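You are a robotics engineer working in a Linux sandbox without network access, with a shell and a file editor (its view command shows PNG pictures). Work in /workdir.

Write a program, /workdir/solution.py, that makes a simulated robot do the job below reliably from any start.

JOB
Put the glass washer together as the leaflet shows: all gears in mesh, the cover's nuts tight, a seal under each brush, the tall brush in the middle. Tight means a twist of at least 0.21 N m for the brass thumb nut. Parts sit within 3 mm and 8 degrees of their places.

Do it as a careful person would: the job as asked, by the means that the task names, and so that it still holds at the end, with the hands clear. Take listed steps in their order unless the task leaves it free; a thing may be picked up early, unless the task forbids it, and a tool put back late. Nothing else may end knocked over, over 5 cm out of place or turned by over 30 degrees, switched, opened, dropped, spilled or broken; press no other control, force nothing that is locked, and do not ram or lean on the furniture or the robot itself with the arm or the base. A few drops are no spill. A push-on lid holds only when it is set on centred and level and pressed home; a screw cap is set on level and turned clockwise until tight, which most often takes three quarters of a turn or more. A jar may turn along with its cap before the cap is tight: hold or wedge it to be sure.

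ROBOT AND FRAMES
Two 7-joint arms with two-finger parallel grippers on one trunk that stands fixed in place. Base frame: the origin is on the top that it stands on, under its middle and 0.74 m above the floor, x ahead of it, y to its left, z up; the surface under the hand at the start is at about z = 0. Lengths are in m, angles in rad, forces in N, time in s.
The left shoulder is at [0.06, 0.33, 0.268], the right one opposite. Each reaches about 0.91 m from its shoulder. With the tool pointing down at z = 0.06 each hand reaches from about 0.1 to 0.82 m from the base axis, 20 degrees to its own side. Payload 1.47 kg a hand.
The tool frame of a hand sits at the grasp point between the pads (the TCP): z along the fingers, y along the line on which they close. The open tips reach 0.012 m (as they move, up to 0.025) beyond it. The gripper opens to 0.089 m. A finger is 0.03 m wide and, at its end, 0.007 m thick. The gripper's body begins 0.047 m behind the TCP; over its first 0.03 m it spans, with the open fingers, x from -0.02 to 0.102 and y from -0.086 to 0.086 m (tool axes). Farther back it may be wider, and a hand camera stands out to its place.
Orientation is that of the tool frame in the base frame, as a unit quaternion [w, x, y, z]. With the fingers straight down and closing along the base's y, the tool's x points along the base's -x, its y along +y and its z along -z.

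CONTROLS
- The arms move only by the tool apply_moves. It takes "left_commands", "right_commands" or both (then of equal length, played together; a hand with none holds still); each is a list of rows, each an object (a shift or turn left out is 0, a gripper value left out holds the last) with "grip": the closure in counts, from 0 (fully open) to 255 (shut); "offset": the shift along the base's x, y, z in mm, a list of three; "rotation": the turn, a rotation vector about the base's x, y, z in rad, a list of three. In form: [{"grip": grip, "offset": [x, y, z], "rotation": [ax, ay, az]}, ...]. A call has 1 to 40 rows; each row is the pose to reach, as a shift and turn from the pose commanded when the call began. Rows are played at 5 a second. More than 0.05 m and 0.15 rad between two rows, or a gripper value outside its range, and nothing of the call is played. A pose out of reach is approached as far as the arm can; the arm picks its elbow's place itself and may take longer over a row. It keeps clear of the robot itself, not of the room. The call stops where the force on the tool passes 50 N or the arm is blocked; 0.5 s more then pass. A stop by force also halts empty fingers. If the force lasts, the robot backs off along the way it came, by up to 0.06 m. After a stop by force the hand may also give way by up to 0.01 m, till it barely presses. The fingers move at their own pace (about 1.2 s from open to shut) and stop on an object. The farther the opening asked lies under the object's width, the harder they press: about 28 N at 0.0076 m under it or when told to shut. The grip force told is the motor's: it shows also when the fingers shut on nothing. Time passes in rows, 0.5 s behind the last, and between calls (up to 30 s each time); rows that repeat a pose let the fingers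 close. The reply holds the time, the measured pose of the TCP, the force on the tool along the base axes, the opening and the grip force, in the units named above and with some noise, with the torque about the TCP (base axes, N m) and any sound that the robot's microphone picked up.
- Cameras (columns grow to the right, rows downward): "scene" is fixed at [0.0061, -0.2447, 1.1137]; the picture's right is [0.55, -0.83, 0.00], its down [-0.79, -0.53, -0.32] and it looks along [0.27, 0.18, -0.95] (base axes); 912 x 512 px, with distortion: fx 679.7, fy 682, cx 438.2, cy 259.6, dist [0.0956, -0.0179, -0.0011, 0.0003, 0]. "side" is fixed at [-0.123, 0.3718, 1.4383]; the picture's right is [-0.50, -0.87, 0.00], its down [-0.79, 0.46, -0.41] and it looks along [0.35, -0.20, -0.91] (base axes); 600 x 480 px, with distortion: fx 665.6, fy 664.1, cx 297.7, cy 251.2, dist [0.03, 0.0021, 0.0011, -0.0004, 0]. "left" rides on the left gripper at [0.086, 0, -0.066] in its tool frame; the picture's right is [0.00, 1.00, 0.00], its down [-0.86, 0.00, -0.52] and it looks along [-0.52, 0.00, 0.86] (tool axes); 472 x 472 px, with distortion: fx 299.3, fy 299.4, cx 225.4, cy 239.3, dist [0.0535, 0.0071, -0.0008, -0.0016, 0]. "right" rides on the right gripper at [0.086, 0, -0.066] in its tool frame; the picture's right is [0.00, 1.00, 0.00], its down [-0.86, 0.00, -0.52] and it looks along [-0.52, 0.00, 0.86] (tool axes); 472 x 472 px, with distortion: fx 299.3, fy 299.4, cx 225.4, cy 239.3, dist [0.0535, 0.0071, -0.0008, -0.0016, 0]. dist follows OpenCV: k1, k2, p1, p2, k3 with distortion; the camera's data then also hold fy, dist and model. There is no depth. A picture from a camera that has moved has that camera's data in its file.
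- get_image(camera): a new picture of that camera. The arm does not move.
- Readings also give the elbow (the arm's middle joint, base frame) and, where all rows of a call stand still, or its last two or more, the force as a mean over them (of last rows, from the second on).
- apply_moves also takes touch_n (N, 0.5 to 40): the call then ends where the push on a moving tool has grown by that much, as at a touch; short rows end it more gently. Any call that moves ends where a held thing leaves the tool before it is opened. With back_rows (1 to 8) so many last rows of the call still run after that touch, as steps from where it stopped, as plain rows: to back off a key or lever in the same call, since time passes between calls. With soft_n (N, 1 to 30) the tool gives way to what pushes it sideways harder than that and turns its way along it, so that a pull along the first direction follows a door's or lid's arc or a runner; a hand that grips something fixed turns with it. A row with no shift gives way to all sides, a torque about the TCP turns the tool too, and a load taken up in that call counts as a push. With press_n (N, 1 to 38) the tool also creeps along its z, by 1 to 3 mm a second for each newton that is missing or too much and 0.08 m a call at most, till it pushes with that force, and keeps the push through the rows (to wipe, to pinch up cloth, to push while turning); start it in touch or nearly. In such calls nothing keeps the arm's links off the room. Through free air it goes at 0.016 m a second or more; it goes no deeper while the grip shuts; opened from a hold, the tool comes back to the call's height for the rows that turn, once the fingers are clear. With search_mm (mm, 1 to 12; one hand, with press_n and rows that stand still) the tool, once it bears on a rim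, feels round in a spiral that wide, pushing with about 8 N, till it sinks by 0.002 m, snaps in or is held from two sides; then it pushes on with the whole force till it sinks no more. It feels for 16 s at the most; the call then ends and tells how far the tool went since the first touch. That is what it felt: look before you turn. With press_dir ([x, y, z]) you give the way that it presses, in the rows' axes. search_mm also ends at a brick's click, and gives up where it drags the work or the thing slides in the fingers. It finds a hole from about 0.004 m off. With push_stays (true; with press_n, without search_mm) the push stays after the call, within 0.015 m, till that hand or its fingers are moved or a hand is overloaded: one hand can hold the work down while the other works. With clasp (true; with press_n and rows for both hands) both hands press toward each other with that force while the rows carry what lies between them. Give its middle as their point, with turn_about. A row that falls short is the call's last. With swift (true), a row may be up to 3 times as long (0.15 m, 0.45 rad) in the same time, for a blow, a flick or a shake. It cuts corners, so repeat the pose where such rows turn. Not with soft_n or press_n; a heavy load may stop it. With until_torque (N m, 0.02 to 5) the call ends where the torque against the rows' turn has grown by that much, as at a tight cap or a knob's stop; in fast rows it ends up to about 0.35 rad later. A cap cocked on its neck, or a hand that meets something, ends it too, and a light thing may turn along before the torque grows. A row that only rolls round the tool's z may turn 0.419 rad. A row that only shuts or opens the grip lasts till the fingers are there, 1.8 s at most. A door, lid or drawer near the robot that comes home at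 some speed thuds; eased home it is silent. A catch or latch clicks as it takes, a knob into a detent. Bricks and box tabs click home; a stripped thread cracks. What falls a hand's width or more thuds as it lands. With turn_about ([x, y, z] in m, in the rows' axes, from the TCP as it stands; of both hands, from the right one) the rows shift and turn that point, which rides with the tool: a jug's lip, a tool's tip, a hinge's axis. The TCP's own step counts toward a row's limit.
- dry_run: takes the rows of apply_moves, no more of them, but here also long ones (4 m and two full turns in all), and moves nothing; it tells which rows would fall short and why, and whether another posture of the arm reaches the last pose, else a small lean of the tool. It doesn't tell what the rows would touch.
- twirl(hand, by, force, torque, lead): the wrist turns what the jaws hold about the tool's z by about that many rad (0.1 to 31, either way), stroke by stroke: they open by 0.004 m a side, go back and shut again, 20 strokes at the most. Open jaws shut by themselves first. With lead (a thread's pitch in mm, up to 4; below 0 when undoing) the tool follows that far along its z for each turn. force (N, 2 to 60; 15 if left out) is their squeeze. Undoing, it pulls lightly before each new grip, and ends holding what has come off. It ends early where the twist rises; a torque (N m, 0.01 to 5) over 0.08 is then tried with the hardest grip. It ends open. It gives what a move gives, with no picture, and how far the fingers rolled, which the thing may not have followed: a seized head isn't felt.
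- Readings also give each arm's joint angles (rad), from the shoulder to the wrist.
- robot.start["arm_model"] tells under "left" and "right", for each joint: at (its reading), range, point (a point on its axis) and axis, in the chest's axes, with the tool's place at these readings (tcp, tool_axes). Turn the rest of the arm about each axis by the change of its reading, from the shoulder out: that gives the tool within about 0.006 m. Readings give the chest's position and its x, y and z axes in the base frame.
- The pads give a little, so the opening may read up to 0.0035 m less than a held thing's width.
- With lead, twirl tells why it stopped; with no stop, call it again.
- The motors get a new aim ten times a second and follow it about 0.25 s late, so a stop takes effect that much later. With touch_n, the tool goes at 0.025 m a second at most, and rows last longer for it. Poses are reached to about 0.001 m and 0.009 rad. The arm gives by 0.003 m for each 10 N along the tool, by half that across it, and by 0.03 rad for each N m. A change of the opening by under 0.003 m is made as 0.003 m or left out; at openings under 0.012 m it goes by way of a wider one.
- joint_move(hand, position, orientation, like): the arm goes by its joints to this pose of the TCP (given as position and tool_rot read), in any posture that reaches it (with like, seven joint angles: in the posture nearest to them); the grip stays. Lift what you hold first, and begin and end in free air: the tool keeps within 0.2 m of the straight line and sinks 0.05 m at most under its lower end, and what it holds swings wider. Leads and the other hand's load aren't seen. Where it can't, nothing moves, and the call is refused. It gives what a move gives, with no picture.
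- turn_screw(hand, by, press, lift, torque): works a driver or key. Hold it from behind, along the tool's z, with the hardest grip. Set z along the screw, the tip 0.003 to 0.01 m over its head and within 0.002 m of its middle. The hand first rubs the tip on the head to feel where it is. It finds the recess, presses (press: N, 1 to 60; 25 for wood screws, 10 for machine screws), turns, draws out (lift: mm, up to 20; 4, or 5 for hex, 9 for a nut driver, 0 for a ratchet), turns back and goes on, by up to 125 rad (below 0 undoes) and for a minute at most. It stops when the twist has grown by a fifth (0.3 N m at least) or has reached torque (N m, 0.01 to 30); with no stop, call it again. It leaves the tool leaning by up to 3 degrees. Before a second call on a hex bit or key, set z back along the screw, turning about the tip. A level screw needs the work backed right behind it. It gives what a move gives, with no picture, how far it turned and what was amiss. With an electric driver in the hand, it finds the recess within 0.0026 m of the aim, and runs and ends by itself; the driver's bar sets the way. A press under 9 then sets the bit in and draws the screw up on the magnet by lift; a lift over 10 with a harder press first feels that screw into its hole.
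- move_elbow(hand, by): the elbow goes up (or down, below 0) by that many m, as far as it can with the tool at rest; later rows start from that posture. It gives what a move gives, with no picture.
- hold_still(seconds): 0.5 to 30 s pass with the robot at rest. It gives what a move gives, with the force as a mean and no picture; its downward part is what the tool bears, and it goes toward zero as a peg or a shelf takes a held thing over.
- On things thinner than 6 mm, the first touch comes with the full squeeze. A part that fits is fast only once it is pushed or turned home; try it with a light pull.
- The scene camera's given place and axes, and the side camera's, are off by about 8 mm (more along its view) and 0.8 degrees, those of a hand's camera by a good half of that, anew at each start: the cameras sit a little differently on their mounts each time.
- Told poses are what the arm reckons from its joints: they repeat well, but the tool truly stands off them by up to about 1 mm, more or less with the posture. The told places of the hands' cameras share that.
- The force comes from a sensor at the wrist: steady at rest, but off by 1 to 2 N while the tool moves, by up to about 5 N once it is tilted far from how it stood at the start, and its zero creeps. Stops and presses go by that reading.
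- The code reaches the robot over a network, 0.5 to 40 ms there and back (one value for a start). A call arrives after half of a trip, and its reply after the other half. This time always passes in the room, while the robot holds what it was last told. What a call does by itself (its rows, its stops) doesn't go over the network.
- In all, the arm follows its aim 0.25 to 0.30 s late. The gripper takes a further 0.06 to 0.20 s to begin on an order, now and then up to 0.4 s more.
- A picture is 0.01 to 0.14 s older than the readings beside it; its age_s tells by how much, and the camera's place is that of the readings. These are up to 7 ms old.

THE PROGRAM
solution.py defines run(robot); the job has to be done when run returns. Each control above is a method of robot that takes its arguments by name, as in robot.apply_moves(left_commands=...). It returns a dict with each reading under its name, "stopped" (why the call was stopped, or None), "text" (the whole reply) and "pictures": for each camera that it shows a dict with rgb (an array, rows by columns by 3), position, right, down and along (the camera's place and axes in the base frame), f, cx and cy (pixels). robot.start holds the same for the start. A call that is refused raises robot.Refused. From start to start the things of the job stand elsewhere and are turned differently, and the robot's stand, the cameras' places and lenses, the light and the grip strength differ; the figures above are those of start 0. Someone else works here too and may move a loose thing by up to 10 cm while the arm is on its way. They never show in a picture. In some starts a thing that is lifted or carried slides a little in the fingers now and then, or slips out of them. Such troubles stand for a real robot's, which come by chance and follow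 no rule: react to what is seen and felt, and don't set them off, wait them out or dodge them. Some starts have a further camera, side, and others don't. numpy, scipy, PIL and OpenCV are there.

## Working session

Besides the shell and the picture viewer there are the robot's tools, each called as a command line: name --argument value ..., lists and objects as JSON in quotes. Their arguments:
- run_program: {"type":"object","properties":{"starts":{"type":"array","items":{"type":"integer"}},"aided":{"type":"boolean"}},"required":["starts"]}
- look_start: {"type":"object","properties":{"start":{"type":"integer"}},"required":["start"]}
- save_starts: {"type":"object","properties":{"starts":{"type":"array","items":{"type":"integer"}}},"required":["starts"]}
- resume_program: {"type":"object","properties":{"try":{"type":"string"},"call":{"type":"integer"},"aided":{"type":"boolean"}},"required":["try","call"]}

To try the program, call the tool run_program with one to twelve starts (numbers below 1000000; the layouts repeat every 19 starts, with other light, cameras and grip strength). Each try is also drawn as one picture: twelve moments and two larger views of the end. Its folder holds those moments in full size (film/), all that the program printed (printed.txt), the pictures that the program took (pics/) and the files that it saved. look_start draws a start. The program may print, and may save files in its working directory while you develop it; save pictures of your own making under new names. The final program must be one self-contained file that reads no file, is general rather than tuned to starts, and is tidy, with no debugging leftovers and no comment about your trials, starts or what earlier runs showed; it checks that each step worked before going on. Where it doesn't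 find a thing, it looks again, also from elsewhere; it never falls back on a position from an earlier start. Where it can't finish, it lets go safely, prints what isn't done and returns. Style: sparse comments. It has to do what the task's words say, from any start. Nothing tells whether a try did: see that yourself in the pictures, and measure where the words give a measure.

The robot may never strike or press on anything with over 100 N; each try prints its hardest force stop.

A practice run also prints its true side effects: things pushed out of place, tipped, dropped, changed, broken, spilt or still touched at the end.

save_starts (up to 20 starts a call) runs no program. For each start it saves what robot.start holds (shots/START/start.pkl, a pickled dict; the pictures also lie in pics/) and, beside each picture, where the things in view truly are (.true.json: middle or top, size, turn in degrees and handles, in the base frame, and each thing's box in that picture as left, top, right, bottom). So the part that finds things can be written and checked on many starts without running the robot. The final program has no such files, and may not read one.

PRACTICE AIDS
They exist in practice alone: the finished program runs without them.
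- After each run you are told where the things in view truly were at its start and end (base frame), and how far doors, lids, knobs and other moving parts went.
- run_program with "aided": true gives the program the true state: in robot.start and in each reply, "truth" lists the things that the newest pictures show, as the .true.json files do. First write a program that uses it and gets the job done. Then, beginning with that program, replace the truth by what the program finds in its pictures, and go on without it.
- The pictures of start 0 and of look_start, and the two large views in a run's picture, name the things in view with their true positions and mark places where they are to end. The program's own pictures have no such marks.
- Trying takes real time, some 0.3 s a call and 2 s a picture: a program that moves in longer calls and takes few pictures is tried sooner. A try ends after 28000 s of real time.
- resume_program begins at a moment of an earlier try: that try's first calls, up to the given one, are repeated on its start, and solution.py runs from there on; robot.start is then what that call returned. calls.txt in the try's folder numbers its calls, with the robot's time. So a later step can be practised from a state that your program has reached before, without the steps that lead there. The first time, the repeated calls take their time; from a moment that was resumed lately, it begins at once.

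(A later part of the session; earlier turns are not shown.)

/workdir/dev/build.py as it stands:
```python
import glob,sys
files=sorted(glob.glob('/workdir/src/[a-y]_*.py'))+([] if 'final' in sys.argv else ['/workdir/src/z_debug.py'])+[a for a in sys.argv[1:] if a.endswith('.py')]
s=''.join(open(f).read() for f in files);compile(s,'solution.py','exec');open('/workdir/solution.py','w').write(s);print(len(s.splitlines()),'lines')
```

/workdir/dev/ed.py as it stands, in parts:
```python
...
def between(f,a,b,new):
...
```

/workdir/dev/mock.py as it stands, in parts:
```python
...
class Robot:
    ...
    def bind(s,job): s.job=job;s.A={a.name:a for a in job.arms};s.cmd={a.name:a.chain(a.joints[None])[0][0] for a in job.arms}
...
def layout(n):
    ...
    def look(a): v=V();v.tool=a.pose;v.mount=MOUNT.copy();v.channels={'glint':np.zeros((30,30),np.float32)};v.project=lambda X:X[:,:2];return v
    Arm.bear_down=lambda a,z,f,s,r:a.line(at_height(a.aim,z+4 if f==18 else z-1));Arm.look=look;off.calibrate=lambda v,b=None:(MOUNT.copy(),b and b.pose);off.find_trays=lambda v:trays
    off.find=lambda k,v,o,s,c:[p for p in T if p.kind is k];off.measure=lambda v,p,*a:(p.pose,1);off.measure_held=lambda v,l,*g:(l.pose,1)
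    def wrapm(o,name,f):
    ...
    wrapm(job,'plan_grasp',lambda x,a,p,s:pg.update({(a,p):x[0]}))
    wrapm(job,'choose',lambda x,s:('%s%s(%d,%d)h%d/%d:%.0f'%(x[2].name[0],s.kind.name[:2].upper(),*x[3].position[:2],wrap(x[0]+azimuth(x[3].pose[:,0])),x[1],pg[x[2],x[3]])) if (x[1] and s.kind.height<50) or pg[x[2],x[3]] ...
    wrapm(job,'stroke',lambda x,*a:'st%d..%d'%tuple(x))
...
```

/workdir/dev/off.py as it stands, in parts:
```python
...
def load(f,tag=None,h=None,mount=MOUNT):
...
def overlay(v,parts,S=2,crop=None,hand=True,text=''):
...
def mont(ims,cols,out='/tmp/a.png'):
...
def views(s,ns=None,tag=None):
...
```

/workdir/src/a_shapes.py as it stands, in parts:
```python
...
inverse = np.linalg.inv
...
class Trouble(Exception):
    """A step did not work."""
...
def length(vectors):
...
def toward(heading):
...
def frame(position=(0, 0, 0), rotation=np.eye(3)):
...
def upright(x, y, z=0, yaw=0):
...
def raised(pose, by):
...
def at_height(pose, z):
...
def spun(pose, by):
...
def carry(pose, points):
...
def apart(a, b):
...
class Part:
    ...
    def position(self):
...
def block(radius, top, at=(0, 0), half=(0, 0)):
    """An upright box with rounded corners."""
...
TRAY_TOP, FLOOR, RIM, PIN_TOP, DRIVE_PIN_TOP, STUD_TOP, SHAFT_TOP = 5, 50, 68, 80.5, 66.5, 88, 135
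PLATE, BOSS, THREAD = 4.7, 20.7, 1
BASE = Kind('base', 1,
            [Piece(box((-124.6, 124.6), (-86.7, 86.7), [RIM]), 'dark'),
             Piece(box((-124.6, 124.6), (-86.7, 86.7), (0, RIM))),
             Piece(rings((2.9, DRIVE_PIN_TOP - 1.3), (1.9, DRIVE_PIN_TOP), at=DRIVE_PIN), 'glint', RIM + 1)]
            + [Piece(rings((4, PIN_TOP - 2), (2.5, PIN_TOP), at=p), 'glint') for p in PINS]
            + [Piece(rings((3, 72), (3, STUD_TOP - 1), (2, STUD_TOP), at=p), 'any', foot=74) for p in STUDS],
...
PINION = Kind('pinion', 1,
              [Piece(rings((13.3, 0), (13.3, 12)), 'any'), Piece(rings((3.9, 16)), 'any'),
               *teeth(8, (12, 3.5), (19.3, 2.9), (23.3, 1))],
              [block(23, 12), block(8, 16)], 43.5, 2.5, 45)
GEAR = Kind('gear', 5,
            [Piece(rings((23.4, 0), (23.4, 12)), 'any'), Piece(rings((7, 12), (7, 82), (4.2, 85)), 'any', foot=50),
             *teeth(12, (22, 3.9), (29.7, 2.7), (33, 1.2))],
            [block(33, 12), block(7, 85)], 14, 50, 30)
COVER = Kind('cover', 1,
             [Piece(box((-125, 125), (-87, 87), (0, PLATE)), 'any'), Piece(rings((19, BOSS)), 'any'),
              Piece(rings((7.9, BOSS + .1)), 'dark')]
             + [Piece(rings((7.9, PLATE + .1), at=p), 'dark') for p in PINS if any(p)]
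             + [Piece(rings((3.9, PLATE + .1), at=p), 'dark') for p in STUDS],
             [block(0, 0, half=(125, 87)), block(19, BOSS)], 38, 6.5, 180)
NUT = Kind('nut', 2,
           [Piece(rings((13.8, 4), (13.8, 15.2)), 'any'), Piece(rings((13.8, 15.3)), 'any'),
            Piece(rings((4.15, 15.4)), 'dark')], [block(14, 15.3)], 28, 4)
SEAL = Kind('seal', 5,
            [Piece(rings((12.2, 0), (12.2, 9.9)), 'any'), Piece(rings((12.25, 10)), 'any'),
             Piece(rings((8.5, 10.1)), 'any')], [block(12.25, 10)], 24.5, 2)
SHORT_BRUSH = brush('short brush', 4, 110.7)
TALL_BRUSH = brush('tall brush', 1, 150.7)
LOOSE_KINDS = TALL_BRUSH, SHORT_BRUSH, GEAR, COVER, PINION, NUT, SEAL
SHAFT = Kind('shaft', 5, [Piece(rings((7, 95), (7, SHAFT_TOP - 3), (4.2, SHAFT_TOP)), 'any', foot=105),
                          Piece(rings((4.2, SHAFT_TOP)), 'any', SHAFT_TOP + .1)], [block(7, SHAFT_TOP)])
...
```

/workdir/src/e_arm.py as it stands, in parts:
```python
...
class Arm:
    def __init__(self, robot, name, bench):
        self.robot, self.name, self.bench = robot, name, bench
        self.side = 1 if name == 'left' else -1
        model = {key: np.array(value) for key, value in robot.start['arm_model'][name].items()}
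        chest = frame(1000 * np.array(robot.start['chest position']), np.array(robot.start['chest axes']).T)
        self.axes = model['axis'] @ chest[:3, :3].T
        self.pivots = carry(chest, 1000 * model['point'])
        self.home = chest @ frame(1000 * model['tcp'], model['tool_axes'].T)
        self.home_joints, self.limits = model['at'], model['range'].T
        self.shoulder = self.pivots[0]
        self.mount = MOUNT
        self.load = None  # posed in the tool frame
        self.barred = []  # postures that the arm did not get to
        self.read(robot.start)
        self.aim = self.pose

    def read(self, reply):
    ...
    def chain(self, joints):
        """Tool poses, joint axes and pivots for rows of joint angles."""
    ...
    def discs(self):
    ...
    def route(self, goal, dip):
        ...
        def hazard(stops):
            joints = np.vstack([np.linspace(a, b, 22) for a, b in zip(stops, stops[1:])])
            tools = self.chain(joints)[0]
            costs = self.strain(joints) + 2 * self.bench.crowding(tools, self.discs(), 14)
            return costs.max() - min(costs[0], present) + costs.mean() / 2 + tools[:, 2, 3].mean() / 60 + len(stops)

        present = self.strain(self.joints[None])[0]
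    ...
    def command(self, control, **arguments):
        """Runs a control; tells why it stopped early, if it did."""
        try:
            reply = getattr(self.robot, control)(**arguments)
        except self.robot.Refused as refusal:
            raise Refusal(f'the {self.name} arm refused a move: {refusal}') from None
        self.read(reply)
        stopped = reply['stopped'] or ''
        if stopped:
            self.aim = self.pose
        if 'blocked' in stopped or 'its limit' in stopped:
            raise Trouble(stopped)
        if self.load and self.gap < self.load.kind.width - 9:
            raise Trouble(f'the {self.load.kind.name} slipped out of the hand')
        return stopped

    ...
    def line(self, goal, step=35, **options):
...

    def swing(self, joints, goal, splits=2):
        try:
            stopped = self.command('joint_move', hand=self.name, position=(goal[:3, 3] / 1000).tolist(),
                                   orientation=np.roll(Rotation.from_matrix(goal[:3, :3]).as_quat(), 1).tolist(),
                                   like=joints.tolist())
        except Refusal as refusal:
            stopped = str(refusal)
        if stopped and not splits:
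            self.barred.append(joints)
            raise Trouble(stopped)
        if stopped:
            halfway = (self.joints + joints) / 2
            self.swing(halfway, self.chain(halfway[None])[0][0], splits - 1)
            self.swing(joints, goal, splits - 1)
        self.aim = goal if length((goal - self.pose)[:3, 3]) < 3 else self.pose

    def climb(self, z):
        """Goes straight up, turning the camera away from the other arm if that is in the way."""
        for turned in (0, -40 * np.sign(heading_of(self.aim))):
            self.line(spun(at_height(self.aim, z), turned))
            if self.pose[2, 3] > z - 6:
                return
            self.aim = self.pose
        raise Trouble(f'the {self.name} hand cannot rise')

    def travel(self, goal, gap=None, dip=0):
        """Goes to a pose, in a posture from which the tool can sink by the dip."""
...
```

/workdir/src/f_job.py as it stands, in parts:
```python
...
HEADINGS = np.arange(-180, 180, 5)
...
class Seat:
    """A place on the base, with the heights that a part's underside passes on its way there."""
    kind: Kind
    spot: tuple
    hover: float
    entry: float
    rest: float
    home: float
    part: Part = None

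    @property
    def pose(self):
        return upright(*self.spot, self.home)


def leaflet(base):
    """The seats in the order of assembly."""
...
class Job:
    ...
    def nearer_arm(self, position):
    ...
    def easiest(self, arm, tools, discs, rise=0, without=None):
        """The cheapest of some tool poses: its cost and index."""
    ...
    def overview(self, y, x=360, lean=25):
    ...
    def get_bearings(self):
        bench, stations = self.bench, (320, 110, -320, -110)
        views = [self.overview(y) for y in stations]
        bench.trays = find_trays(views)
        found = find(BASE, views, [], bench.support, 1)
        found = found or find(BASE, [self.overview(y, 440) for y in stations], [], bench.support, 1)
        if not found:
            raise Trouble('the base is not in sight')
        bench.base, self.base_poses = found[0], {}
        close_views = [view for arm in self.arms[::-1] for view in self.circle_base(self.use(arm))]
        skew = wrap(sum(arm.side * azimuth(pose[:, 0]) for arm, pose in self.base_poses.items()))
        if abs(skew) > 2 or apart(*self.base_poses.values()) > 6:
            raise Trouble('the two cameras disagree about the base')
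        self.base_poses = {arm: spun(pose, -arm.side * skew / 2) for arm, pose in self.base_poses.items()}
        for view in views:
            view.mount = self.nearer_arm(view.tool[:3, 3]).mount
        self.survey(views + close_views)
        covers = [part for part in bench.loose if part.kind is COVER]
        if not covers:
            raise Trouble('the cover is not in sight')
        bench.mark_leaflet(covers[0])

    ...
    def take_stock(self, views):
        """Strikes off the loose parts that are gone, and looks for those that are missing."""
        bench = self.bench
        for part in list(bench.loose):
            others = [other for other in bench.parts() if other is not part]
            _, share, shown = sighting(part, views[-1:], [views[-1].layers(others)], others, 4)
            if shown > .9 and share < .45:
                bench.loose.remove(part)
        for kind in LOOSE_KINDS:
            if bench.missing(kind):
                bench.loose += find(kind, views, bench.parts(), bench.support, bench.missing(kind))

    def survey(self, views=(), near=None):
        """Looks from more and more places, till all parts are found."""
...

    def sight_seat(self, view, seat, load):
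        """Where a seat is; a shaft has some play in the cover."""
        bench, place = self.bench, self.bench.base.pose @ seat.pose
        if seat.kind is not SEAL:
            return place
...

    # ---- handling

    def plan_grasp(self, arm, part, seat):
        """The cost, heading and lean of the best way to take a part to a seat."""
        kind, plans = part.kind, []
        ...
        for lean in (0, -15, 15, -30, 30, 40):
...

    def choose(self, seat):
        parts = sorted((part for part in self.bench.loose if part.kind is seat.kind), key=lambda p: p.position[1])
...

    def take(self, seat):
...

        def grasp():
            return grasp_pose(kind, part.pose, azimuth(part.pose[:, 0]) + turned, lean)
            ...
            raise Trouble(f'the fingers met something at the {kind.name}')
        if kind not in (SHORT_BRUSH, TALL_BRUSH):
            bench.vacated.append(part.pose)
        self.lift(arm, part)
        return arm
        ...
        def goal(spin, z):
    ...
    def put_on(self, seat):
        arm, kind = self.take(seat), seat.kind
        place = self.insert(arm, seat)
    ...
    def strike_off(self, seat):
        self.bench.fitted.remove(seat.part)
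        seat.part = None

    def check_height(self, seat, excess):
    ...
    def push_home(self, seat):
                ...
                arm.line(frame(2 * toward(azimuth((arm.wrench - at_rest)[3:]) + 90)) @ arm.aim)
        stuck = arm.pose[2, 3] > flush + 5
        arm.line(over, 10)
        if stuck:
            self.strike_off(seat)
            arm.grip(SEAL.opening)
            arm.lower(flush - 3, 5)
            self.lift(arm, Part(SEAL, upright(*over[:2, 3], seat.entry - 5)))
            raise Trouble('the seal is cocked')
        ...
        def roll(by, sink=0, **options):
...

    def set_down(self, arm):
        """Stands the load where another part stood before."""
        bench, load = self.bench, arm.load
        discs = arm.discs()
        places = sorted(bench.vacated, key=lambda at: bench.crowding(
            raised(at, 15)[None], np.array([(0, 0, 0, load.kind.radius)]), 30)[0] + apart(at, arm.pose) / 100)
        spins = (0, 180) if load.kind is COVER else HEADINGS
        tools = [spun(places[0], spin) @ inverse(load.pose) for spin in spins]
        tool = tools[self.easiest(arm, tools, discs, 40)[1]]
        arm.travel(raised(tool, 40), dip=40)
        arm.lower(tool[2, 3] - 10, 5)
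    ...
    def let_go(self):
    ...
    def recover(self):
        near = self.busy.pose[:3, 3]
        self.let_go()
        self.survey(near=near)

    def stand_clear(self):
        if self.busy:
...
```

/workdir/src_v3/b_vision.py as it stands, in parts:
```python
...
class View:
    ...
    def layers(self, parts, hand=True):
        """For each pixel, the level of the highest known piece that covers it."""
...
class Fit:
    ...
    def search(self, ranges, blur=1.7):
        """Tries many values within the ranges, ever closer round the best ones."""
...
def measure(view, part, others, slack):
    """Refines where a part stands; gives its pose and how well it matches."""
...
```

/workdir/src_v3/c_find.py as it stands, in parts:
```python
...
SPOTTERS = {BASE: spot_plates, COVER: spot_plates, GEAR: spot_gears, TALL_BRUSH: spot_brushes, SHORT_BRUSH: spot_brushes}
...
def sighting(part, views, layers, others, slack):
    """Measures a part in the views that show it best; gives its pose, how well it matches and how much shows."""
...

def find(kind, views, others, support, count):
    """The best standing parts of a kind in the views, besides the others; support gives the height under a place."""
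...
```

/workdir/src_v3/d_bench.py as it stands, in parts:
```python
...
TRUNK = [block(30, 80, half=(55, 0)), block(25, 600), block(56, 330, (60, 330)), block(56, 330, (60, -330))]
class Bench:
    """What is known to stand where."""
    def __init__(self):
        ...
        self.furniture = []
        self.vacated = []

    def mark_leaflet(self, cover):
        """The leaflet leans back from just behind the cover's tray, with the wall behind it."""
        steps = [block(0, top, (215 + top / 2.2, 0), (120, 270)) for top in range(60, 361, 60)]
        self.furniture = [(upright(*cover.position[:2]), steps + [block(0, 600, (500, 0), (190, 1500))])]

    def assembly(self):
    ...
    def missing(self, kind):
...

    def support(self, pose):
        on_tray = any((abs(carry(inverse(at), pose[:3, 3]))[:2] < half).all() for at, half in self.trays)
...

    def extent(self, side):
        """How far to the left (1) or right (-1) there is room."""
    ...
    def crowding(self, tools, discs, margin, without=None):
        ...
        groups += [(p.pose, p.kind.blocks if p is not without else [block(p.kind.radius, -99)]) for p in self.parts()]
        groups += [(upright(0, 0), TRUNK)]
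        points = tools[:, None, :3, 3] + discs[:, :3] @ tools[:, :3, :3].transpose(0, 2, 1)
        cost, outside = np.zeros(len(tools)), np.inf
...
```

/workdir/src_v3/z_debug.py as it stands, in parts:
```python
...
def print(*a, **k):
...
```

```bash
cd /workdir; grep -B7 "PRINT the right" runs/020_start67/log.txt | cut -c1-200; grep -B3 "PRINT the short" runs/020_start68/log.txt | cut -c1-200
```

```text
124 174.9 (272) r grip [ 420.6 -263.3   68.2] h-125.0/-0.1 gap 39.7 g 0.0 F [-0.3  0.6  0. ] M 0.01 q [ 0.13 -0.04  0.05  2.61  0.01  0.56  2.36] st 0  
125 175.8 (273) r rise [ 420.5 -262.8  109. ] h-125.0/-0.1 gap 39.7 g 0.2 F [-0.1  0.3 -0.4] M 0.01 q [ 0.13 -0.15  0.05  2.58  0.01  0.7   2.35] st 0  
126 176.8 (274) r  [ 420.4 -263.   108.9] h-125.0/-0.1 gap 39.7 g 0.0 F [ 0.2  0.5 -0.2] M 0.01 q [ 0.13 -0.15  0.05  2.58  0.01  0.71  2.35] st 0  
  PLAN right pinion [ 279.8  -324.25    5.  ] [ 17.05 -22.5    0.  ]
  ROUTE hazard 4.1 stops 2 [-0.79 -1.1   1.01  3.    0.95  1.18 -0.25]
128 179.5 (278) r take/travel [ 340.7 -261.8  143.3] h-70.6/-4.5 gap 39.7 g 0.1 F [-0.2  0.4 -0.3] M 0.01 q [-0.32 -0.62  0.51  2.79  0.47  0.94  1.06] st 0  
129 181.0 (280) r take/travel [ 309.3 -282.4  124.6] h-45.7/-1.7 gap 39.7 g 0.1 F [0.1 0.3 0.4] M 0.01 q [-0.56 -0.86  0.76  2.89  0.71  1.06  0.41] st 0  
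PRINT the right arm refused a move: it found no way there; nothing moved
180 242.6 (340) r take/lower [ 461.3 -178.3  124.5] h30.2/14.9 gap 33.6 g 0.0 F [-0.4 -0.3  0.4] M -0.01 q [ 0.38 -0.11 -0.02  2.58  0.11  0.41 -0.27] st 0  
181 243.7 (345) r take/lift/grip [ 461.3 -178.3  124.5] h30.2/14.9 gap 22.0 g 27.9 F [-0.5 -0.2  0.4] M -0.01 q [ 0.38 -0.11 -0.02  2.58  0.11  0.41 -0.27] st 0  
182 245.2 (350) r take/lift/rise [ 460.9 -178.7  183. ] h30.2/15.0 gap 0.0 g 19.7 F [-0.3 -0.4  0.2] M -0.01 q [ 0.36 -0.24 -0.02  2.51  0.08  0.61 -0.24] st 0 stopped in row 6 (right hand): the held 
PRINT the short brush slipped out of the hand
```

```bash
cd /workdir/dev; ./py <<'E'
import re
class R: start=pickle.load(open('/workdir/shots/10/start.pkl','rb'))
A={h[0]:Arm(R,h,Bench()) for h in('left','right')}
def el(h,q):
    T,ax,pv=A[h].chain(np.array([q]));return pv[0,3].round(),pv[0,5].round(),T[0,:3,3].round()
print(el('r',[-0.79,-1.1,1.01,3.0,0.95,1.18,0]))
Q=[]
for d in glob.glob('/workdir/runs/0[12]*'):
    try: J={float(l.split()[1]) for l in open(d+'/calls.txt') if 'joint_move' in l};L=list(open(d+'/log.txt'))
    except Exception: continue
    for l in L:
        m=re.search(r'^\d+ (\S+) \S+ (.) (\S*) \[(.*?)\].* q \[(.*?)\]',l)
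        if m and float(m[1]) in J: Q.append((np.array(m[5].split(),float),m[2],d[-11:],m[4]))
print(len(Q))
Q.sort(key=lambda q:-q[0][3])
for q in Q[:25]: print(*q,el(q[1],q[0])[0])
E
```

```text
(array([ -83., -122.,  426.]), array([ 219., -277.,  337.]), array([ 278., -324.,   90.]))
2832
[-0.27 -0.78  0.82  2.97  0.72  0.91  0.3 ] r 012_start52  279.6 -233.5   89.  [-104. -245.  502.]
[-0.28 -0.78  0.84  2.96  0.73  0.91  0.3 ] r 010_start33  280.6 -232.8   88.7 [-103. -242.  501.]
[-1.2  -0.93  0.83  2.95  0.74  1.06 -0.64] r 012_start42  267.7 -439.4  109.1 [  19. -117.  472.]
[-1.2  -0.94  0.83  2.95  0.74  1.07 -0.64] r 019_start61  266.3 -438.6  108.9 [  18. -115.  470.]
[ 0.49 -0.67  0.36  2.95  0.74  0.74 -1.4 ] r 012_start47 234.9 -94.9 129.  [ -75. -381.  528.]
[-0.67 -1.17  0.85  2.94  0.83  1.2  -0.27] r 019_start67  303.9 -303.4  140.1 [-116. -140.  415.]
[-0.67 -1.17  0.86  2.94  0.83  1.2  -0.27] r 019_start67  304.3 -304.2  139.9 [-116. -140.  414.]
[-0.27 -0.86  0.79  2.94  0.68  1.01  0.29] r 020_start52  279.8 -233.4  108.9 [-121. -241.  487.]
[-0.67 -1.16  0.85  2.93  0.83  1.2  -0.27] r 019_start67  303.2 -303.4  140.  [-115. -141.  417.]
[-0.67 -1.16  0.85  2.93  0.83  1.2  -0.27] r 019_start67  304.2 -304.   140.2 [-115. -141.  417.]
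[-0.72 -1.23  0.84  2.92  0.83  1.28  0.29] r 019_start67  302.4 -308.   151.2 [-113. -126.  399.]
[-0.72 -1.23  0.83  2.92  0.82  1.28  0.29] r 019_start67  301.8 -307.8  151.9 [-113. -127.  400.]
[ 0.24 -0.39  0.01  2.92  0.    0.6  -0.14] r 012_start41  324.  -263.1   74.5 [  -1. -344.  559.]
[ 0.23 -0.38 -0.01  2.92 -0.01  0.6  -0.97] r 019_start66  327.6 -270.3   74.1 [   2. -344.  560.]
[ 0.23 -0.38 -0.01  2.92 -0.01  0.61 -0.96] r 012_start47  326.9 -271.3   74.2 [   2. -344.  560.]
[ 0.04 -1.02 -0.43  2.91 -0.39  1.24 -0.07] l 020_start66 255.3 418.3 170.7 [-164.  361.  462.]
[-0.04 -0.35 -0.02  2.91 -0.01  0.58 -0.05] r 019_start61  338.6 -346.3   70.8 [   9. -329.  561.]
[-0.17 -1.2   0.82  2.91  0.77  1.36 -0.02] r 020_start68  232.4 -192.4  144.4 [-190. -248.  408.]
[-0.2  -0.54 -0.01  2.91 -0.    0.78  0.21] r 012_start38  319.1 -384.   109.3 [ -44. -310.  547.]
[ 0.3  -0.94  0.24  2.91  0.21  1.16 -0.16] l 019_start59 248.6 215.5 170.8 [-141.  379.  482.]
[-0.4  -1.1   0.75  2.91  0.69  1.28  0.29] r 013_start42  270.  -252.2  145.5 [-151. -202.  435.]
[ 0.22 -1.1   0.54  2.91  0.48  1.31 -0.18] l 013_start42 206.6 181.1 169.5 [-181.  356.  441.]
[ 0.33 -0.77  0.    2.91  0.    1.    0.24] l 012_start44 287.3 252.1 148.5 [-98. 384. 515.]
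[-1.09 -1.02  0.42  2.91  0.38  1.23 -0.99] l 013_start44 231.6 459.4 170.2 [-25. 121. 462.]
[-0.2  -0.55 -0.    2.91  0.    0.78  0.22] r 019_start57  318.7 -382.6  109.  [ -46. -309.  545.]
```

```bash
cd /workdir/dev; ./py <<'E'
import re
for d in ('012_start41','013_start44','013_start52','019_start58','019_start65','019_start68'):
    L=open(f'/workdir/runs/{d}/log.txt').read().split('\n')
    i=next(k for k,l in enumerate(L) if 'not where it was seen' in l)
    m=[l for l in L[:i] if 'MEASURE' in l][-1];p=np.array(re.findall(r'\[(.*?)\]',m)[0].split(),float)[:2]-np.array(re.findall(r'\[(.*?)\]',m)[1].split(),float)
    j=next(k for k in range(i,len(L)) if 'PLAN' in L[k]);st=[l for l in L[:j] if 'STOCK' in l][-1]
    before=[l for l in L[:i] if 'STOCK' in l][-1]
    f=lambda s:[(k,np.array([int(x),int(y),int(z)])) for k,x,y,z in re.findall(r'(\w\w)\((-?\d+),(-?\d+),(\d+)\)',s)]
    new=[(k,q) for k,q in f(st) if min(length(q-b) for kk,b in f(before) if kk==k)>10]
    r={'ta':26,'sh':26,'ge':33,'co':87,'pi':23,'nu':14,'se':12.5}
    for k,q in new: print(d,k,p.round(),'->',q,'%.0f'%length(q[:2]-p),sorted((round(length((q-b)[:2])-r[k]-r[kk]),kk) for kk,b in f(st) if length(q-b)>1)[:3])
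E
```

```text
012_start41 pi [ 389. -270.] -> [ 324 -263    5] 66 [(29, 'ge'), (47, 'ge'), (83, 'ge')]
013_start44 ge [ 236. -144.] -> [ 255 -214    5] 73 [(18, 'pi'), (35, 'ge'), (98, 'se')]
019_start58 nu [ 465. -232.] -> [ 423 -224    5] 43 [(7, 'se'), (22, 'se'), (32, 'sh')]
019_start65 pi [ 355. -383.] -> [ 371 -358    5] 30 [(15, 'ge'), (18, 'se'), (31, 'se')]
019_start68 pi [ 326. -375.] -> [ 263 -378    5] 63 [(41, 'ge'), (51, 'ge'), (58, 'ge')]
```

```bash
cd /workdir/dev; ./py <<'E'
import re
for d in ('012_start41','013_start44','013_start52','019_start58','019_start65','019_start68','020_start66'):
    L=open(f'/workdir/runs/{d}/log.txt').read().split('\n')
    i=next(k for k,l in enumerate(L) if 'not where it was seen' in l)
    m=[l for l in L[:i] if 'MEASURE' in l][-1];p=np.array(re.findall(r'\[(.*?)\]',m)[0].split(),float)[:2]-np.array(re.findall(r'\[(.*?)\]',m)[1].split(),float)
    n=int(m.split()[1]);V=views('/workdir/runs/'+d)
    part=min(V[n].parts,key=lambda q:length(q.position[:2]-p));out=[]
    mt={h:[v for v in V.values() if v.hand==h][-1].mount for h in('left','right')}
    for k,v in V.items():
        if k>n: break
        v.mount=mt[v.hand];oth=[q for q in (v.parts if len(v.parts)>5 else V[n].parts) if apart(q.pose,part.pose)>5]
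        _,sh,shown=sighting(part,[v],[v.layers(oth)],oth,4)
        if shown>.7: out.append('%d%s:%.2f'%(k,v.tag[-5:],sh))
    print(d,part.kind.name,' '.join(out))
E
```

```text
012_start41 pinion 12rview:0.70 15rview:0.75 55/take:0.13
013_start44 gear 17rview:0.65 36_base:0.77 57/take:0.90 74/take:0.06
013_start52 short brush 52rview:0.55 586/take:0.41 594nsert:0.20 603/take:0.28
019_start58 nut 14rview:0.85 17rview:0.75 188/take:0.24
019_start65 pinion 15rview:0.66 18rview:0.86 54/take:0.27
019_start68 pinion 14rview:0.69 17rview:0.85 36_base:0.82 53/take:0.37
020_start66 gear 14rview:0.63 17rview:0.78 36_base:0.74 133:0.19 152take:0.17 161:0.20 165take:0.20
```

```bash
cd /workdir/dev; sed -n '1,/^for n in/p' mock.py | sed '$d' > mockbase.py; cat > mc.py <<'E'
from mockbase import *
dice=np.random.default_rng(int(sys.argv[1]))
for t in range(int(sys.argv[2])):
    n=dice.integers(19);T,trays=layout(n);r=Robot(n);job=Job(r);r.bind(job);b=job.bench;b.trays=trays
    b.base=[p for p in T if p.kind is BASE][0];b.loose=[p for p in T if p.kind is not BASE];b.mark_leaflet([p for p in T if p.kind is COVER][0])
    kind=[PINION,PINION,GEAR,NUT,NUT,SEAL,SEAL,SHORT_BRUSH,TALL_BRUSH][dice.integers(9)];P=[p for p in b.loose if p.kind is kind];p=P[dice.integers(len(P))]
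    for _ in range(300):
        q=frame(dice.uniform(30,100)*toward(dice.uniform(0,360)))@p.pose
        ok=all((length(np.maximum(abs(carry(inverse(o.pose),q[:3,3]))[:2]-(125,87),0)) if o.kind in(BASE,COVER) else apart(q,o.pose)-o.kind.radius)>kind.radius+5 for o in T if o is not p)
        edge=[(abs(carry(inverse(at),q[:3,3]))[:2]-half).max() for at,half in trays]
        if ok and all(abs(e+4)>kind.radius+6 for e in edge) and b.support(q)==p.position[2]: break
    else: continue
    p.pose=q
    for s in leaflet(b.base):
        P=[o for o in b.loose if o.kind is s.kind and o is not p]
        if not P and s.kind is kind: break
        if P: b.loose.remove(P[0])
        b.fitted.append(Part(s.kind,s.pose))
    c=[job.plan_grasp(a,p,s) for a in job.arms if a is job.nearer_arm(p.position) or abs(p.position[1])<250];c=min(c)
    print(n,kind.name,q[:2,3].round(),'%.0f'%c[0],c[2],'BAD'*(c[0]>50),flush=True)
E
export OMP_NUM_THREADS=1 OPENBLAS_NUM_THREADS=1; (python mc.py 1 150 > /tmp/m1 2>&1 & python mc.py 2 150 > /tmp/m2 2>&1; wait); cat /tmp/m1 /tmp/m2 | wc -l; cat /tmp/m1 /tmp/m2 | awk '{c=($NF=="BAD")?$(NF-2):$(NF-1)} c>30'
```

```text
10
Traceback (most recent call last):
  File "/workdir/dev/mc.py", line 20, in <module>
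TypeError: can't multiply sequence by non-int of type 'numpy.bool'
Traceback (most recent call last):
  File "/workdir/dev/mc.py", line 20, in <module>
TypeError: can't multiply sequence by non-int of type 'numpy.bool'
```

```bash
cd /workdir/dev; sed -i "s/'BAD'\*(c\[0\]>50)/'BAD'*int(c[0]>50)/" mc.py; export OMP_NUM_THREADS=1 OPENBLAS_NUM_THREADS=1; (python mc.py 1 150 > /tmp/m1 2>&1 & python mc.py 2 150 > /tmp/m2 2>&1; wait); cat /tmp/m1 /tmp/m2 | wc -l; cat /tmp/m1 /tmp/m2 | awk '{c=($NF=="BAD")?$(NF-2):$(NF-1)} c>30'
```

```text
287
16 seal [ 429. -476.] 71 -30 BAD
12 nut [ 434. -244.] 32 -15 
6 seal [ 425. -223.] 31 -30 
18 seal [ 456. -296.] 75 -30 BAD
17 nut [ 442. -356.] 33 -30 
8 seal [ 444. -163.] 55 -15 BAD
6 seal [ 477. -201.] 56 -30 BAD
15 pinion [ 211. -388.] 48 15 
10 nut [ 374. -321.] 37 -30 
10 seal [ 380. -357.] 84 15 BAD
10 pinion [ 248. -342.] 57 15 BAD
15 pinion [ 235. -391.] 42 15 
```

```bash
cd /workdir/dev; ./py <<'E'
V=views('/workdir/runs/019_start57',tag='recover');ims=[overlay(v,[],1,hand=False,text=str(v.n)) for v in V.values()]
for s in (61,63):
    V=views(f'/workdir/runs/019_start{s}',tag='recover');v=list(V.values())[0];ims.append(overlay(v,[],1,hand=False,text=str(v.n)))
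mont(ims,4)
E
```

```text
(no output)
```

View /tmp/a.png

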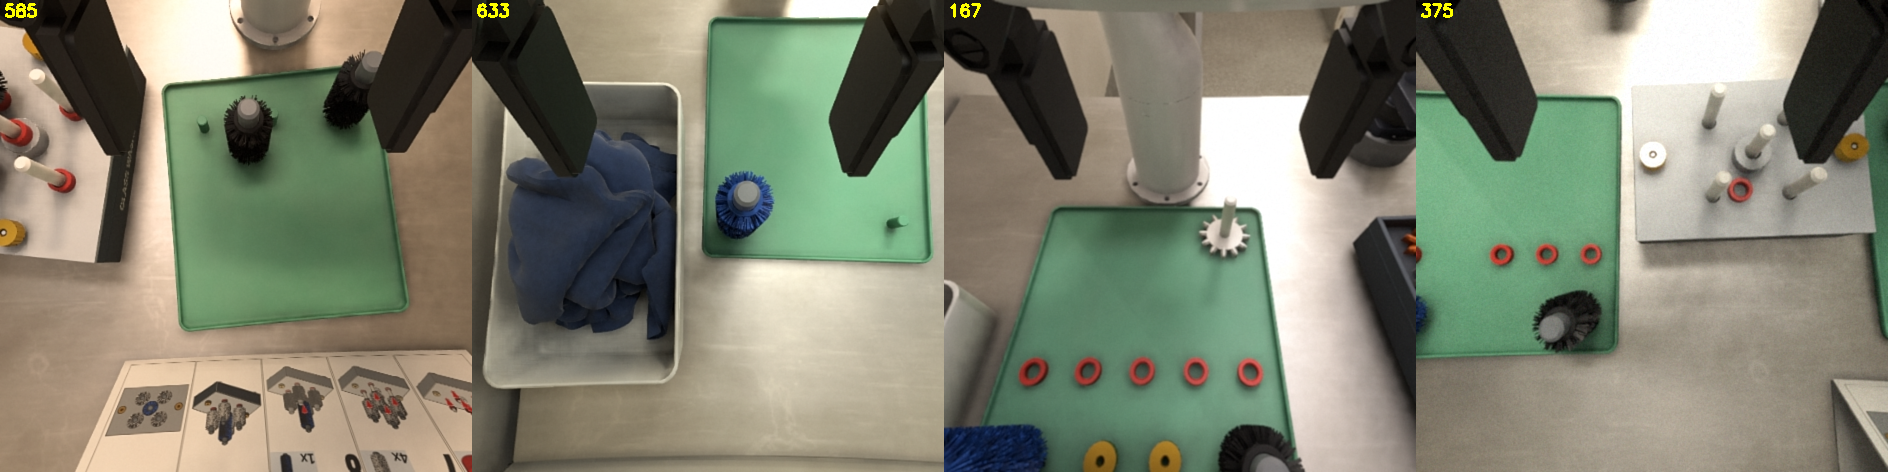

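```bash
cd /workdir/dev; ./e <<'E'
sub('d_bench.py',
"""        self.vacated = []
""","""        self.cover_place = None
        self.pegs = []  # left bare by the brushes
""",
"""        self.furniture = [(upright""","""        self.cover_place = cover.pose
        self.furniture = [(upright""",
"""        groups += [(upright(0, 0), TRUNK)]
""","""        groups += [(upright(0, 0), TRUNK)] + [(at, [block(5, 30)]) for at in self.pegs]
""")
between('d_bench.py',"    def support","    def extent",'''    def landmark(self):
        """What shows where the washer stands, and the height of what falls onto it."""
        covers = [part for part in self.assembly() if part.kind is COVER]
        return (covers[0], RIM + PLATE) if covers else (self.base, FLOOR)

    def support(self, pose):
        def within(at, half):
            return (abs(carry(inverse(at), pose[:3, 3]))[:2] < half).all()

        if within(self.base.pose, BASE.blocks[0][2:4]):
            return self.landmark()[1]
        return TRAY_TOP * any(within(*tray) for tray in self.trays)

    def free_place(self, near):
        """A place on a tray with room round it."""
        def merit(place):
            gaps = [apart(place, part.pose) - part.kind.radius for part in self.parts()]
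            return min([110] + gaps + [2 * apart(place, peg) for peg in self.pegs]) - apart(place, near) / 15

        return max((at @ upright(x, y, TRAY_TOP) for at, half in self.trays
                    for x, y in product(*np.linspace(50 - half, half - 50, 11).T)), key=merit)

''')
between('c_find.py',"def find(kind",None,'''def find(kind, views, others, z, support=None):
    """The parts of a kind that stand at about a height, best first; support gives the height under a place."""
    layers = [view.layers(others) for view in views]
    scored = []
    for pose in SPOTTERS.get(kind, spot_coloured)(kind, views, layers, z):
        part = Part(kind, at_height(pose, support(pose) if support else z))
        if abs(part.position[2] - z) < 6:
            part.pose, share, _ = sighting(part, views, layers, others, 10)
            scored.append((share, part))
    found = []
    for share, part in sorted(scored, key=lambda item: -item[0]):
        alone = all(apart(part.pose, other.pose) > .8 * (min(kind.radius, 30) + min(other.kind.radius, 25))
                    for other in found + others if abs(other.position[2] - z) < 15)
        if alone and share > {BASE: .72, COVER: .75, GEAR: .55, SEAL: .6, NUT: .6}.get(kind, .52):
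            found.append(part)
    return found
''')
sub('f_job.py',
"""        found = find(BASE, views, [], bench.support, 1)
        found = found or find(BASE, [self.overview(y, 440) for y in stations], [], bench.support, 1)
""","""        found = find(BASE, views, [], 0) or find(BASE, [self.overview(y, 440) for y in stations], [], 0)
""",
"""        for kind in LOOSE_KINDS:
            if bench.missing(kind):
                bench.loose += find(kind, views, bench.parts(), bench.support, bench.missing(kind))
""","""        for z, kind in product([TRAY_TOP - 1] + [bench.landmark()[1]] * bool(self.to_do), LOOSE_KINDS):
            if bench.missing(kind):
                bench.loose += find(kind, views, bench.parts(), z, bench.support)[:bench.missing(kind)]
""",
"""        if kind not in (SHORT_BRUSH, TALL_BRUSH):
            bench.vacated.append(part.pose)
""","""        if kind in (SHORT_BRUSH, TALL_BRUSH):
            bench.pegs.append(part.pose)
""",
"    part: Part = None\n","    part: Part = None\n    felt: bool = False\n",
"""        stuck = arm.pose[2, 3] > flush + 5
        arm.line(over, 10)
""","""        stuck = arm.pose[2, 3] > flush + 5
        seat.felt |= (arm.wrench - at_rest)[2] > 2.5
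        arm.line(over, 10)
        if not seat.felt:
            self.strike_off(seat)
            raise Trouble('the seal fell off its shaft')
""",
"        seat.part = None\n","        seat.part, seat.felt = None, False\n",
"""        self.let_go()
        self.survey(near=near)
""","""        self.let_go()
        self.track_washer()
        self.survey(near=near)
""")
between('f_job.py',"    def sight_seat","    # ---- handling",'''    def track_washer(self):
        """Finds the washer again if it has been moved."""
        bench = self.bench
        x, y, _ = bench.base.position
        for aside in (0, -100, 100):
            view, (landmark, _) = self.overview(y + aside, x + 20, 10), bench.landmark()
            if measure(view, landmark, bench.parts(), 1.5)[1] > .55:
                return
            for found in find(landmark.kind, [view], bench.loose, landmark.position[2]):
                change = spun(found.pose, 180 * (found.pose[:, 0] @ landmark.pose[:, 0] < 0)) @ inverse(landmark.pose)
                self.base_poses = {arm: change @ pose for arm, pose in self.base_poses.items()}
                return
        raise Trouble('the washer is not in sight')

    def sight_seat(self, view, seat, load):
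        """Where a seat is; a bare shaft has some play in the cover."""
        bench, place = self.bench, self.bench.base.pose @ seat.pose
        others = [part for part in bench.assembly() if part.kind is not GEAR or apart(part.pose, place) > 9]
        others += bench.loose + [Part(load.kind, view.tool @ load.pose)]
        if seat.kind in (PINION, GEAR, NUT, SEAL) and measure(view, bench.landmark()[0], others, 1.5)[1] < .4:
            raise Trouble('the washer is not where it was')
        if seat.kind is SEAL:
            pose, share = measure(view, Part(SHAFT, at_height(place, 0)), others, 2)
            if share > .5 and apart(pose, place) < 2.2:
                return at_height(pose, seat.home)
        return place

''')
between('f_job.py',"    def choose","        def grasp():",'''    def choose(self, seat, parts):
        """The heading, lean and arm for the part that is easiest to take, and that part; None if all are hemmed in."""
        options = []
        for across, part in product((1, -1), sorted(parts, key=lambda p: p.position[1])):
            if all(cost > (8 if across > 0 else 35) for cost, *_ in options):
                arm = self.nearer_arm(across * part.position)
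                options.append((*self.plan_grasp(arm, part, seat), arm, part))
        cost, *choice = min(options, key=lambda option: option[0])
        return choice if cost < 50 else None

    def fetch(self, seat):
        """Takes up a part for the seat, after standing elsewhere what is in the way."""
        for _ in range(3):
            parts = [part for part in self.bench.loose if part.kind is seat.kind]
            if not parts:
                raise Trouble(f'no {seat.kind.name} is in sight')
            choice = self.choose(seat, parts)
            if choice:
                return self.take(*choice)
            nearest = sorted((part for part in self.bench.loose if part.kind.height > 50 and part not in parts),
                             key=lambda part: apart(part.pose, parts[0].pose) - part.kind.height / 2)[:1]
            choice = nearest and self.choose(next(s for s in self.to_do if s.kind is nearest[0].kind), nearest)
            if not choice:
                break
            self.take(*choice)
            self.let_go()
        raise Trouble(f'no {seat.kind.name} is within reach')

    def take(self, turned, lean, arm, part):
        bench, kind = self.bench, part.kind

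''')
sub('f_job.py',"arm, kind = self.take(seat), seat.kind","arm, kind = self.fetch(seat), seat.kind")
between('f_job.py',"    def set_down","        arm.travel(raised(tool, 40)",'''    def set_down(self, arm):
        bench, load = self.bench, arm.load
        if load.kind is COVER:
            place, spins = bench.cover_place, (0, 180)
        else:
            place, spins = bench.free_place(upright(380, arm.side * 250)), HEADINGS
        tools = [spun(place, spin) @ inverse(load.pose) for spin in spins]
        tool = tools[self.easiest(arm, tools, arm.discs(), 40)[1]]
''')
sub('e_arm.py',
"""        self.barred = []  # postures that the arm did not get to
""","""        self.barred = []  # postures in which the arm met something
""",
"""            return costs.max() - min(costs[0], present) + costs.mean() / 2 + tools[:, 2, 3].mean() / 60 + len(stops)
""","""            effort = tools[:, 2, 3].mean() / 60 + len(stops) + 100 * max(stops[1:, 3].max() - 2.92, 0)
            return costs.max() - min(costs[0], present) + costs.mean() / 2 + effort
""",
"""        if 'blocked' in stopped or 'its limit' in stopped:
""","""        if 'blocked' in stopped:
            self.barred.append(self.joints)
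        if 'blocked' in stopped or 'its limit' in stopped:
""")
between('e_arm.py',"    def swing","    def climb",'''    def swing(self, joints, goal, splits=2):
        """Goes to a posture by the joints; failing that in stages, and the last bit in a straight line."""
        try:
            stopped = self.command('joint_move', hand=self.name, position=(goal[:3, 3] / 1000).tolist(),
                                   orientation=np.roll(Rotation.from_matrix(goal[:3, :3]).as_quat(), 1).tolist(),
                                   like=joints.tolist())
        except Refusal:
            stopped = True
        if stopped and splits:
            halfway = (self.joints + joints) / 2
            self.swing(halfway, self.chain(halfway[None])[0][0], splits - 1)
            self.swing(joints, goal, splits - 1)
        elif stopped:
            self.line(goal)
        else:
            self.aim = goal if length((goal - self.pose)[:3, 3]) < 3 else self.pose

''')
E
./py <<'E'
# landmark shares: true and displaced
from collections import defaultdict
S=defaultdict(list);dice=np.random.default_rng(0)
for s in range(57,67):
    for v in views(f'/workdir/runs/019_start{s}',tag='insert').values():
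        if v.load.kind not in (PINION,GEAR,NUT,SEAL): continue
        nf=len(v.fitted);lm=([p for p in v.parts[1:1+nf] if p.kind is COVER]+[v.parts[0]])[0]
        oth=v.parts[1:]+[Part(v.load.kind,v.tool@v.load.pose)]
        a=measure(v,Part(lm.kind,lm.pose),oth,1.5)[1]
        D=frame(dice.uniform(25,80)*toward(dice.uniform(0,360)))
        b=measure(v,Part(lm.kind,D@lm.pose),[Part(p.kind,D@p.pose) for p in v.parts[1:1+nf]]+oth[nf:],1.5)[1]
        S[v.load.kind.name].append((a,b))
for k,x in S.items():
    x=np.array(x);print(k,len(x),np.sort(x[:,0])[:6],np.sort(x[:,1])[-6:])
E
```

```text
pinion 10 [0.69 0.71 0.79 0.81 0.86 0.86] [0.08 0.08 0.15 0.17 0.22 0.28]
gear 54 [0.49 0.55 0.73 0.76 0.77 0.78] [0.33 0.34 0.36 0.39 0.5  0.53]
nut 20 [0.77 0.77 0.79 0.82 0.82 0.84] [0.3  0.32 0.32 0.32 0.41 0.46]
seal 46 [0.65 0.82 0.84 0.85 0.85 0.86] [0.31 0.31 0.41 0.44 0.45 0.65]
```

```bash
cd /workdir/dev; ./e <<'E'
sub('f_job.py',
"""        for z, kind in product([TRAY_TOP - 1] + [bench.landmark()[1]] * bool(self.to_do), LOOSE_KINDS):
""","""        on_washer = [(kind, bench.landmark()[1]) for kind in (GEAR, PINION, NUT, SEAL) if self.to_do]
        for kind, z in [(kind, TRAY_TOP - 1) for kind in LOOSE_KINDS] + on_washer:
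""",
"""        raise Trouble('the washer is not in sight')
""","",
"others, 1.5)[1] < .4:","others, 1.5)[1] < .45:")
sub('/workdir/dev/mock.py',"off.find=lambda k,v,o,s,c:","off.find=lambda k,v,o,*a:","wrapm(job,'choose',lambda x,s:","wrapm(job,'choose',lambda x,s,P:")
E
./py <<'E'
for s in (58,61,63):
    for v in list(views(f'/workdir/runs/019_start{s}',tag='recover').values())[:24]:
        nf=len(v.fitted);b=Bench();b.base=v.parts[0];b.fitted=v.fitted;b.loose=v.parts[1+nf:];b.trays=v.trays
        if nf<7 or apart(v.tool,b.base.pose)>260: continue
        lm,z=b.landmark()
        print(s,v.n,v.tool[:2,3].round(),'%.2f'%measure(v,lm,b.parts(),1.5)[1],[(f.pose-lm.pose)[:2,3].round(1) for f in find(COVER,[v],b.loose,68)],[(k.name,p.position.round()) for k in (GEAR,PINION,NUT,SEAL) for p in find(k,[v],b.parts(),z,b.support)])
E
```

```text
58 304 [290. 110.] 0.92 [array([ 0.8, -1.3])] []
58 319 [290. 110.] 0.93 [array([ 0.7, -1.6])] [('nut', array([206.,  31.,  73.]))]
58 334 [290. 111.] 0.94 [array([ 0.7, -1.4])] [('nut', array([231.,  17.,  73.]))]
58 344 [290. 111.] 0.94 [array([ 0.9, -1.5])] [('nut', array([232.,  17.,  73.]))]
58 349 [290. -63.] 0.97 [array([ 0.8, -0.3])] [('nut', array([231.,  18.,  73.]))]
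58 353 [360. 111.] 0.96 [array([ 0.4, -1.6])] [('nut', array([231.,  17.,  73.]))]
58 357 [360. -64.] 0.97 [array([ 0.3, -0.3])] [('nut', array([231.,  18.,  73.]))]
58 364 [471. 112.] 0.95 [] [('nut', array([231.,  16.,  73.]))]
58 374 [470. -64.] 0.92 [] []
61 384 [ 290. -120.] 0.91 [] [('seal', array([281., -15.,  73.]))]
61 389 [290.  54.] 0.98 [array([-0.3, -0.3])] [('seal', array([281., -15.,  73.]))]
61 393 [ 360. -121.] 0.97 [array([-0.2, -0.3])] [('seal', array([281., -15.,  73.]))]
61 397 [360.  54.] 0.97 [array([-0.3, -0.1])] [('seal', array([281., -15.,  73.]))]
61 401 [ 470. -121.] 0.94 [] [('seal', array([281., -14.,  73.]))]
61 405 [470.  54.] 0.96 [] []
61 416 [290. 229.] 0.85 [] []
61 419 [360. 229.] 0.50 [] []
61 507 [360.  54.] 0.97 [array([-0.4, -0.1])] [('seal', array([281., -14.,  73.]))]
61 510 [290.  54.] 0.97 [array([-0.5, -0.4])] [('seal', array([281., -15.,  73.]))]
61 515 [ 360. -121.] 0.97 [array([-0.2, -0.1])] [('seal', array([281., -15.,  73.]))]
61 518 [ 290. -121.] 0.89 [] [('seal', array([281., -15.,  73.]))]
61 522 [470.  55.] 0.97 [] []
63 375 [360.  56.] 0.94 [array([ 2.4, -0.5])] [('seal', array([332., 140.,  73.]))]
63 378 [361. 233.] 0.95 [array([1.9, 0.1])] [('seal', array([332., 140.,  73.]))]
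63 381 [291.  57.] 0.94 [array([ 1.7, -0.9])] [('seal', array([332., 140.,  73.]))]
63 384 [470.  57.] 0.87 [] [('seal', array([332., 140.,  73.]))]
63 387 [290. 233.] 0.96 [array([ 1. , -0.4])] [('seal', array([331., 139.,  73.]))]
63 390 [470. 233.] 0.81 [] [('seal', array([332., 140.,  73.]))]
63 408 [290. 411.] 0.71 [] []
63 607 [290. 233.] 0.94 [] [('seal', array([331., 139.,  73.]))]
63 610 [360. 233.] 0.96 [array([ 1.7, -0.1])] [('seal', array([332., 140.,  73.]))]
63 613 [290.  55.] 0.84 [] [('seal', array([332., 140.,  73.]))]
63 616 [360.  55.] 0.92 [array([ 2.4, -0.3])] [('seal', array([332., 140.,  73.]))]
63 619 [290. 410.] 0.68 [] []
63 622 [470. 233.] 0.87 [] [('seal', array([332., 140.,  73.]))]
```

```bash
cd /workdir/dev; export OMP_NUM_THREADS=1 OPENBLAS_NUM_THREADS=1; sed -i 's/Arm.bear_down=lambda a,z,f,s,r:a.line(at_height(a.aim,z+4 if f==18 else z-1))/Arm.bear_down=lambda a,z,f,s,r:(a.line(at_height(a.aim,z+4 if f==18 else z-1)),setattr(a,"wrench",a.wrench+9))/' mock.py; (python mock.py 10 11 > /tmp/m1 2>&1 & python mock.py 13 14 > /tmp/m2 2>&1; wait); cat /tmp/m1 /tmp/m2 | sed 's/array//g; s/st130..-130//g' | cut -c1-420; cd ..; python dev/build.py
```

```text
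10 25s [538. 545.] 686 551 (5, 'r', 'nut', ([147.,  30., 189.]), ([ 1.3, -0.3,  0. ,  2.5,  0. ,  1. ,  0.1])) rPI(279,-326)h-23/0:18 st90..-130 rNU(419,-262)h-125/0:13  rSE(348,-344)h58/15:24
11 23s [490. 556.] 690 599 (8, 'r', '-', ([ 430., -365.,  215.]), ([ 0.5, -0.4, -0.5,  2.4, -0.2,  1.1, -2.6]))  rNU(464,-305)h-55/0:11  rSE(392,-169)h-48/0:10 rSE(397,-389)h56/15:18
13 24s [576. 502.] 751 507 (12, 'l', 'short brush', ([237., 464., 313.]), ([-1.2, -1. ,  0.3,  2.5,  0.3,  1.6,  0.1])) rPI(272,-279)h-20/0:16  rNU(408,-207)h-55/0:12  rSE(342,-293)h-22/0:27 !21v !17v
14 21s [542. 488.] 793 490 (2, 'r', '-', ([425., -81., 244.]), ([ 0.6, -0.1, -0. ,  2.1,  0. ,  1.1,  1.2]))  rNU(419,-168)h-55/0:13  rSE(350,-31)h-50/0:11 rSE(349,-251)h-25/0:26
1491 lines
```

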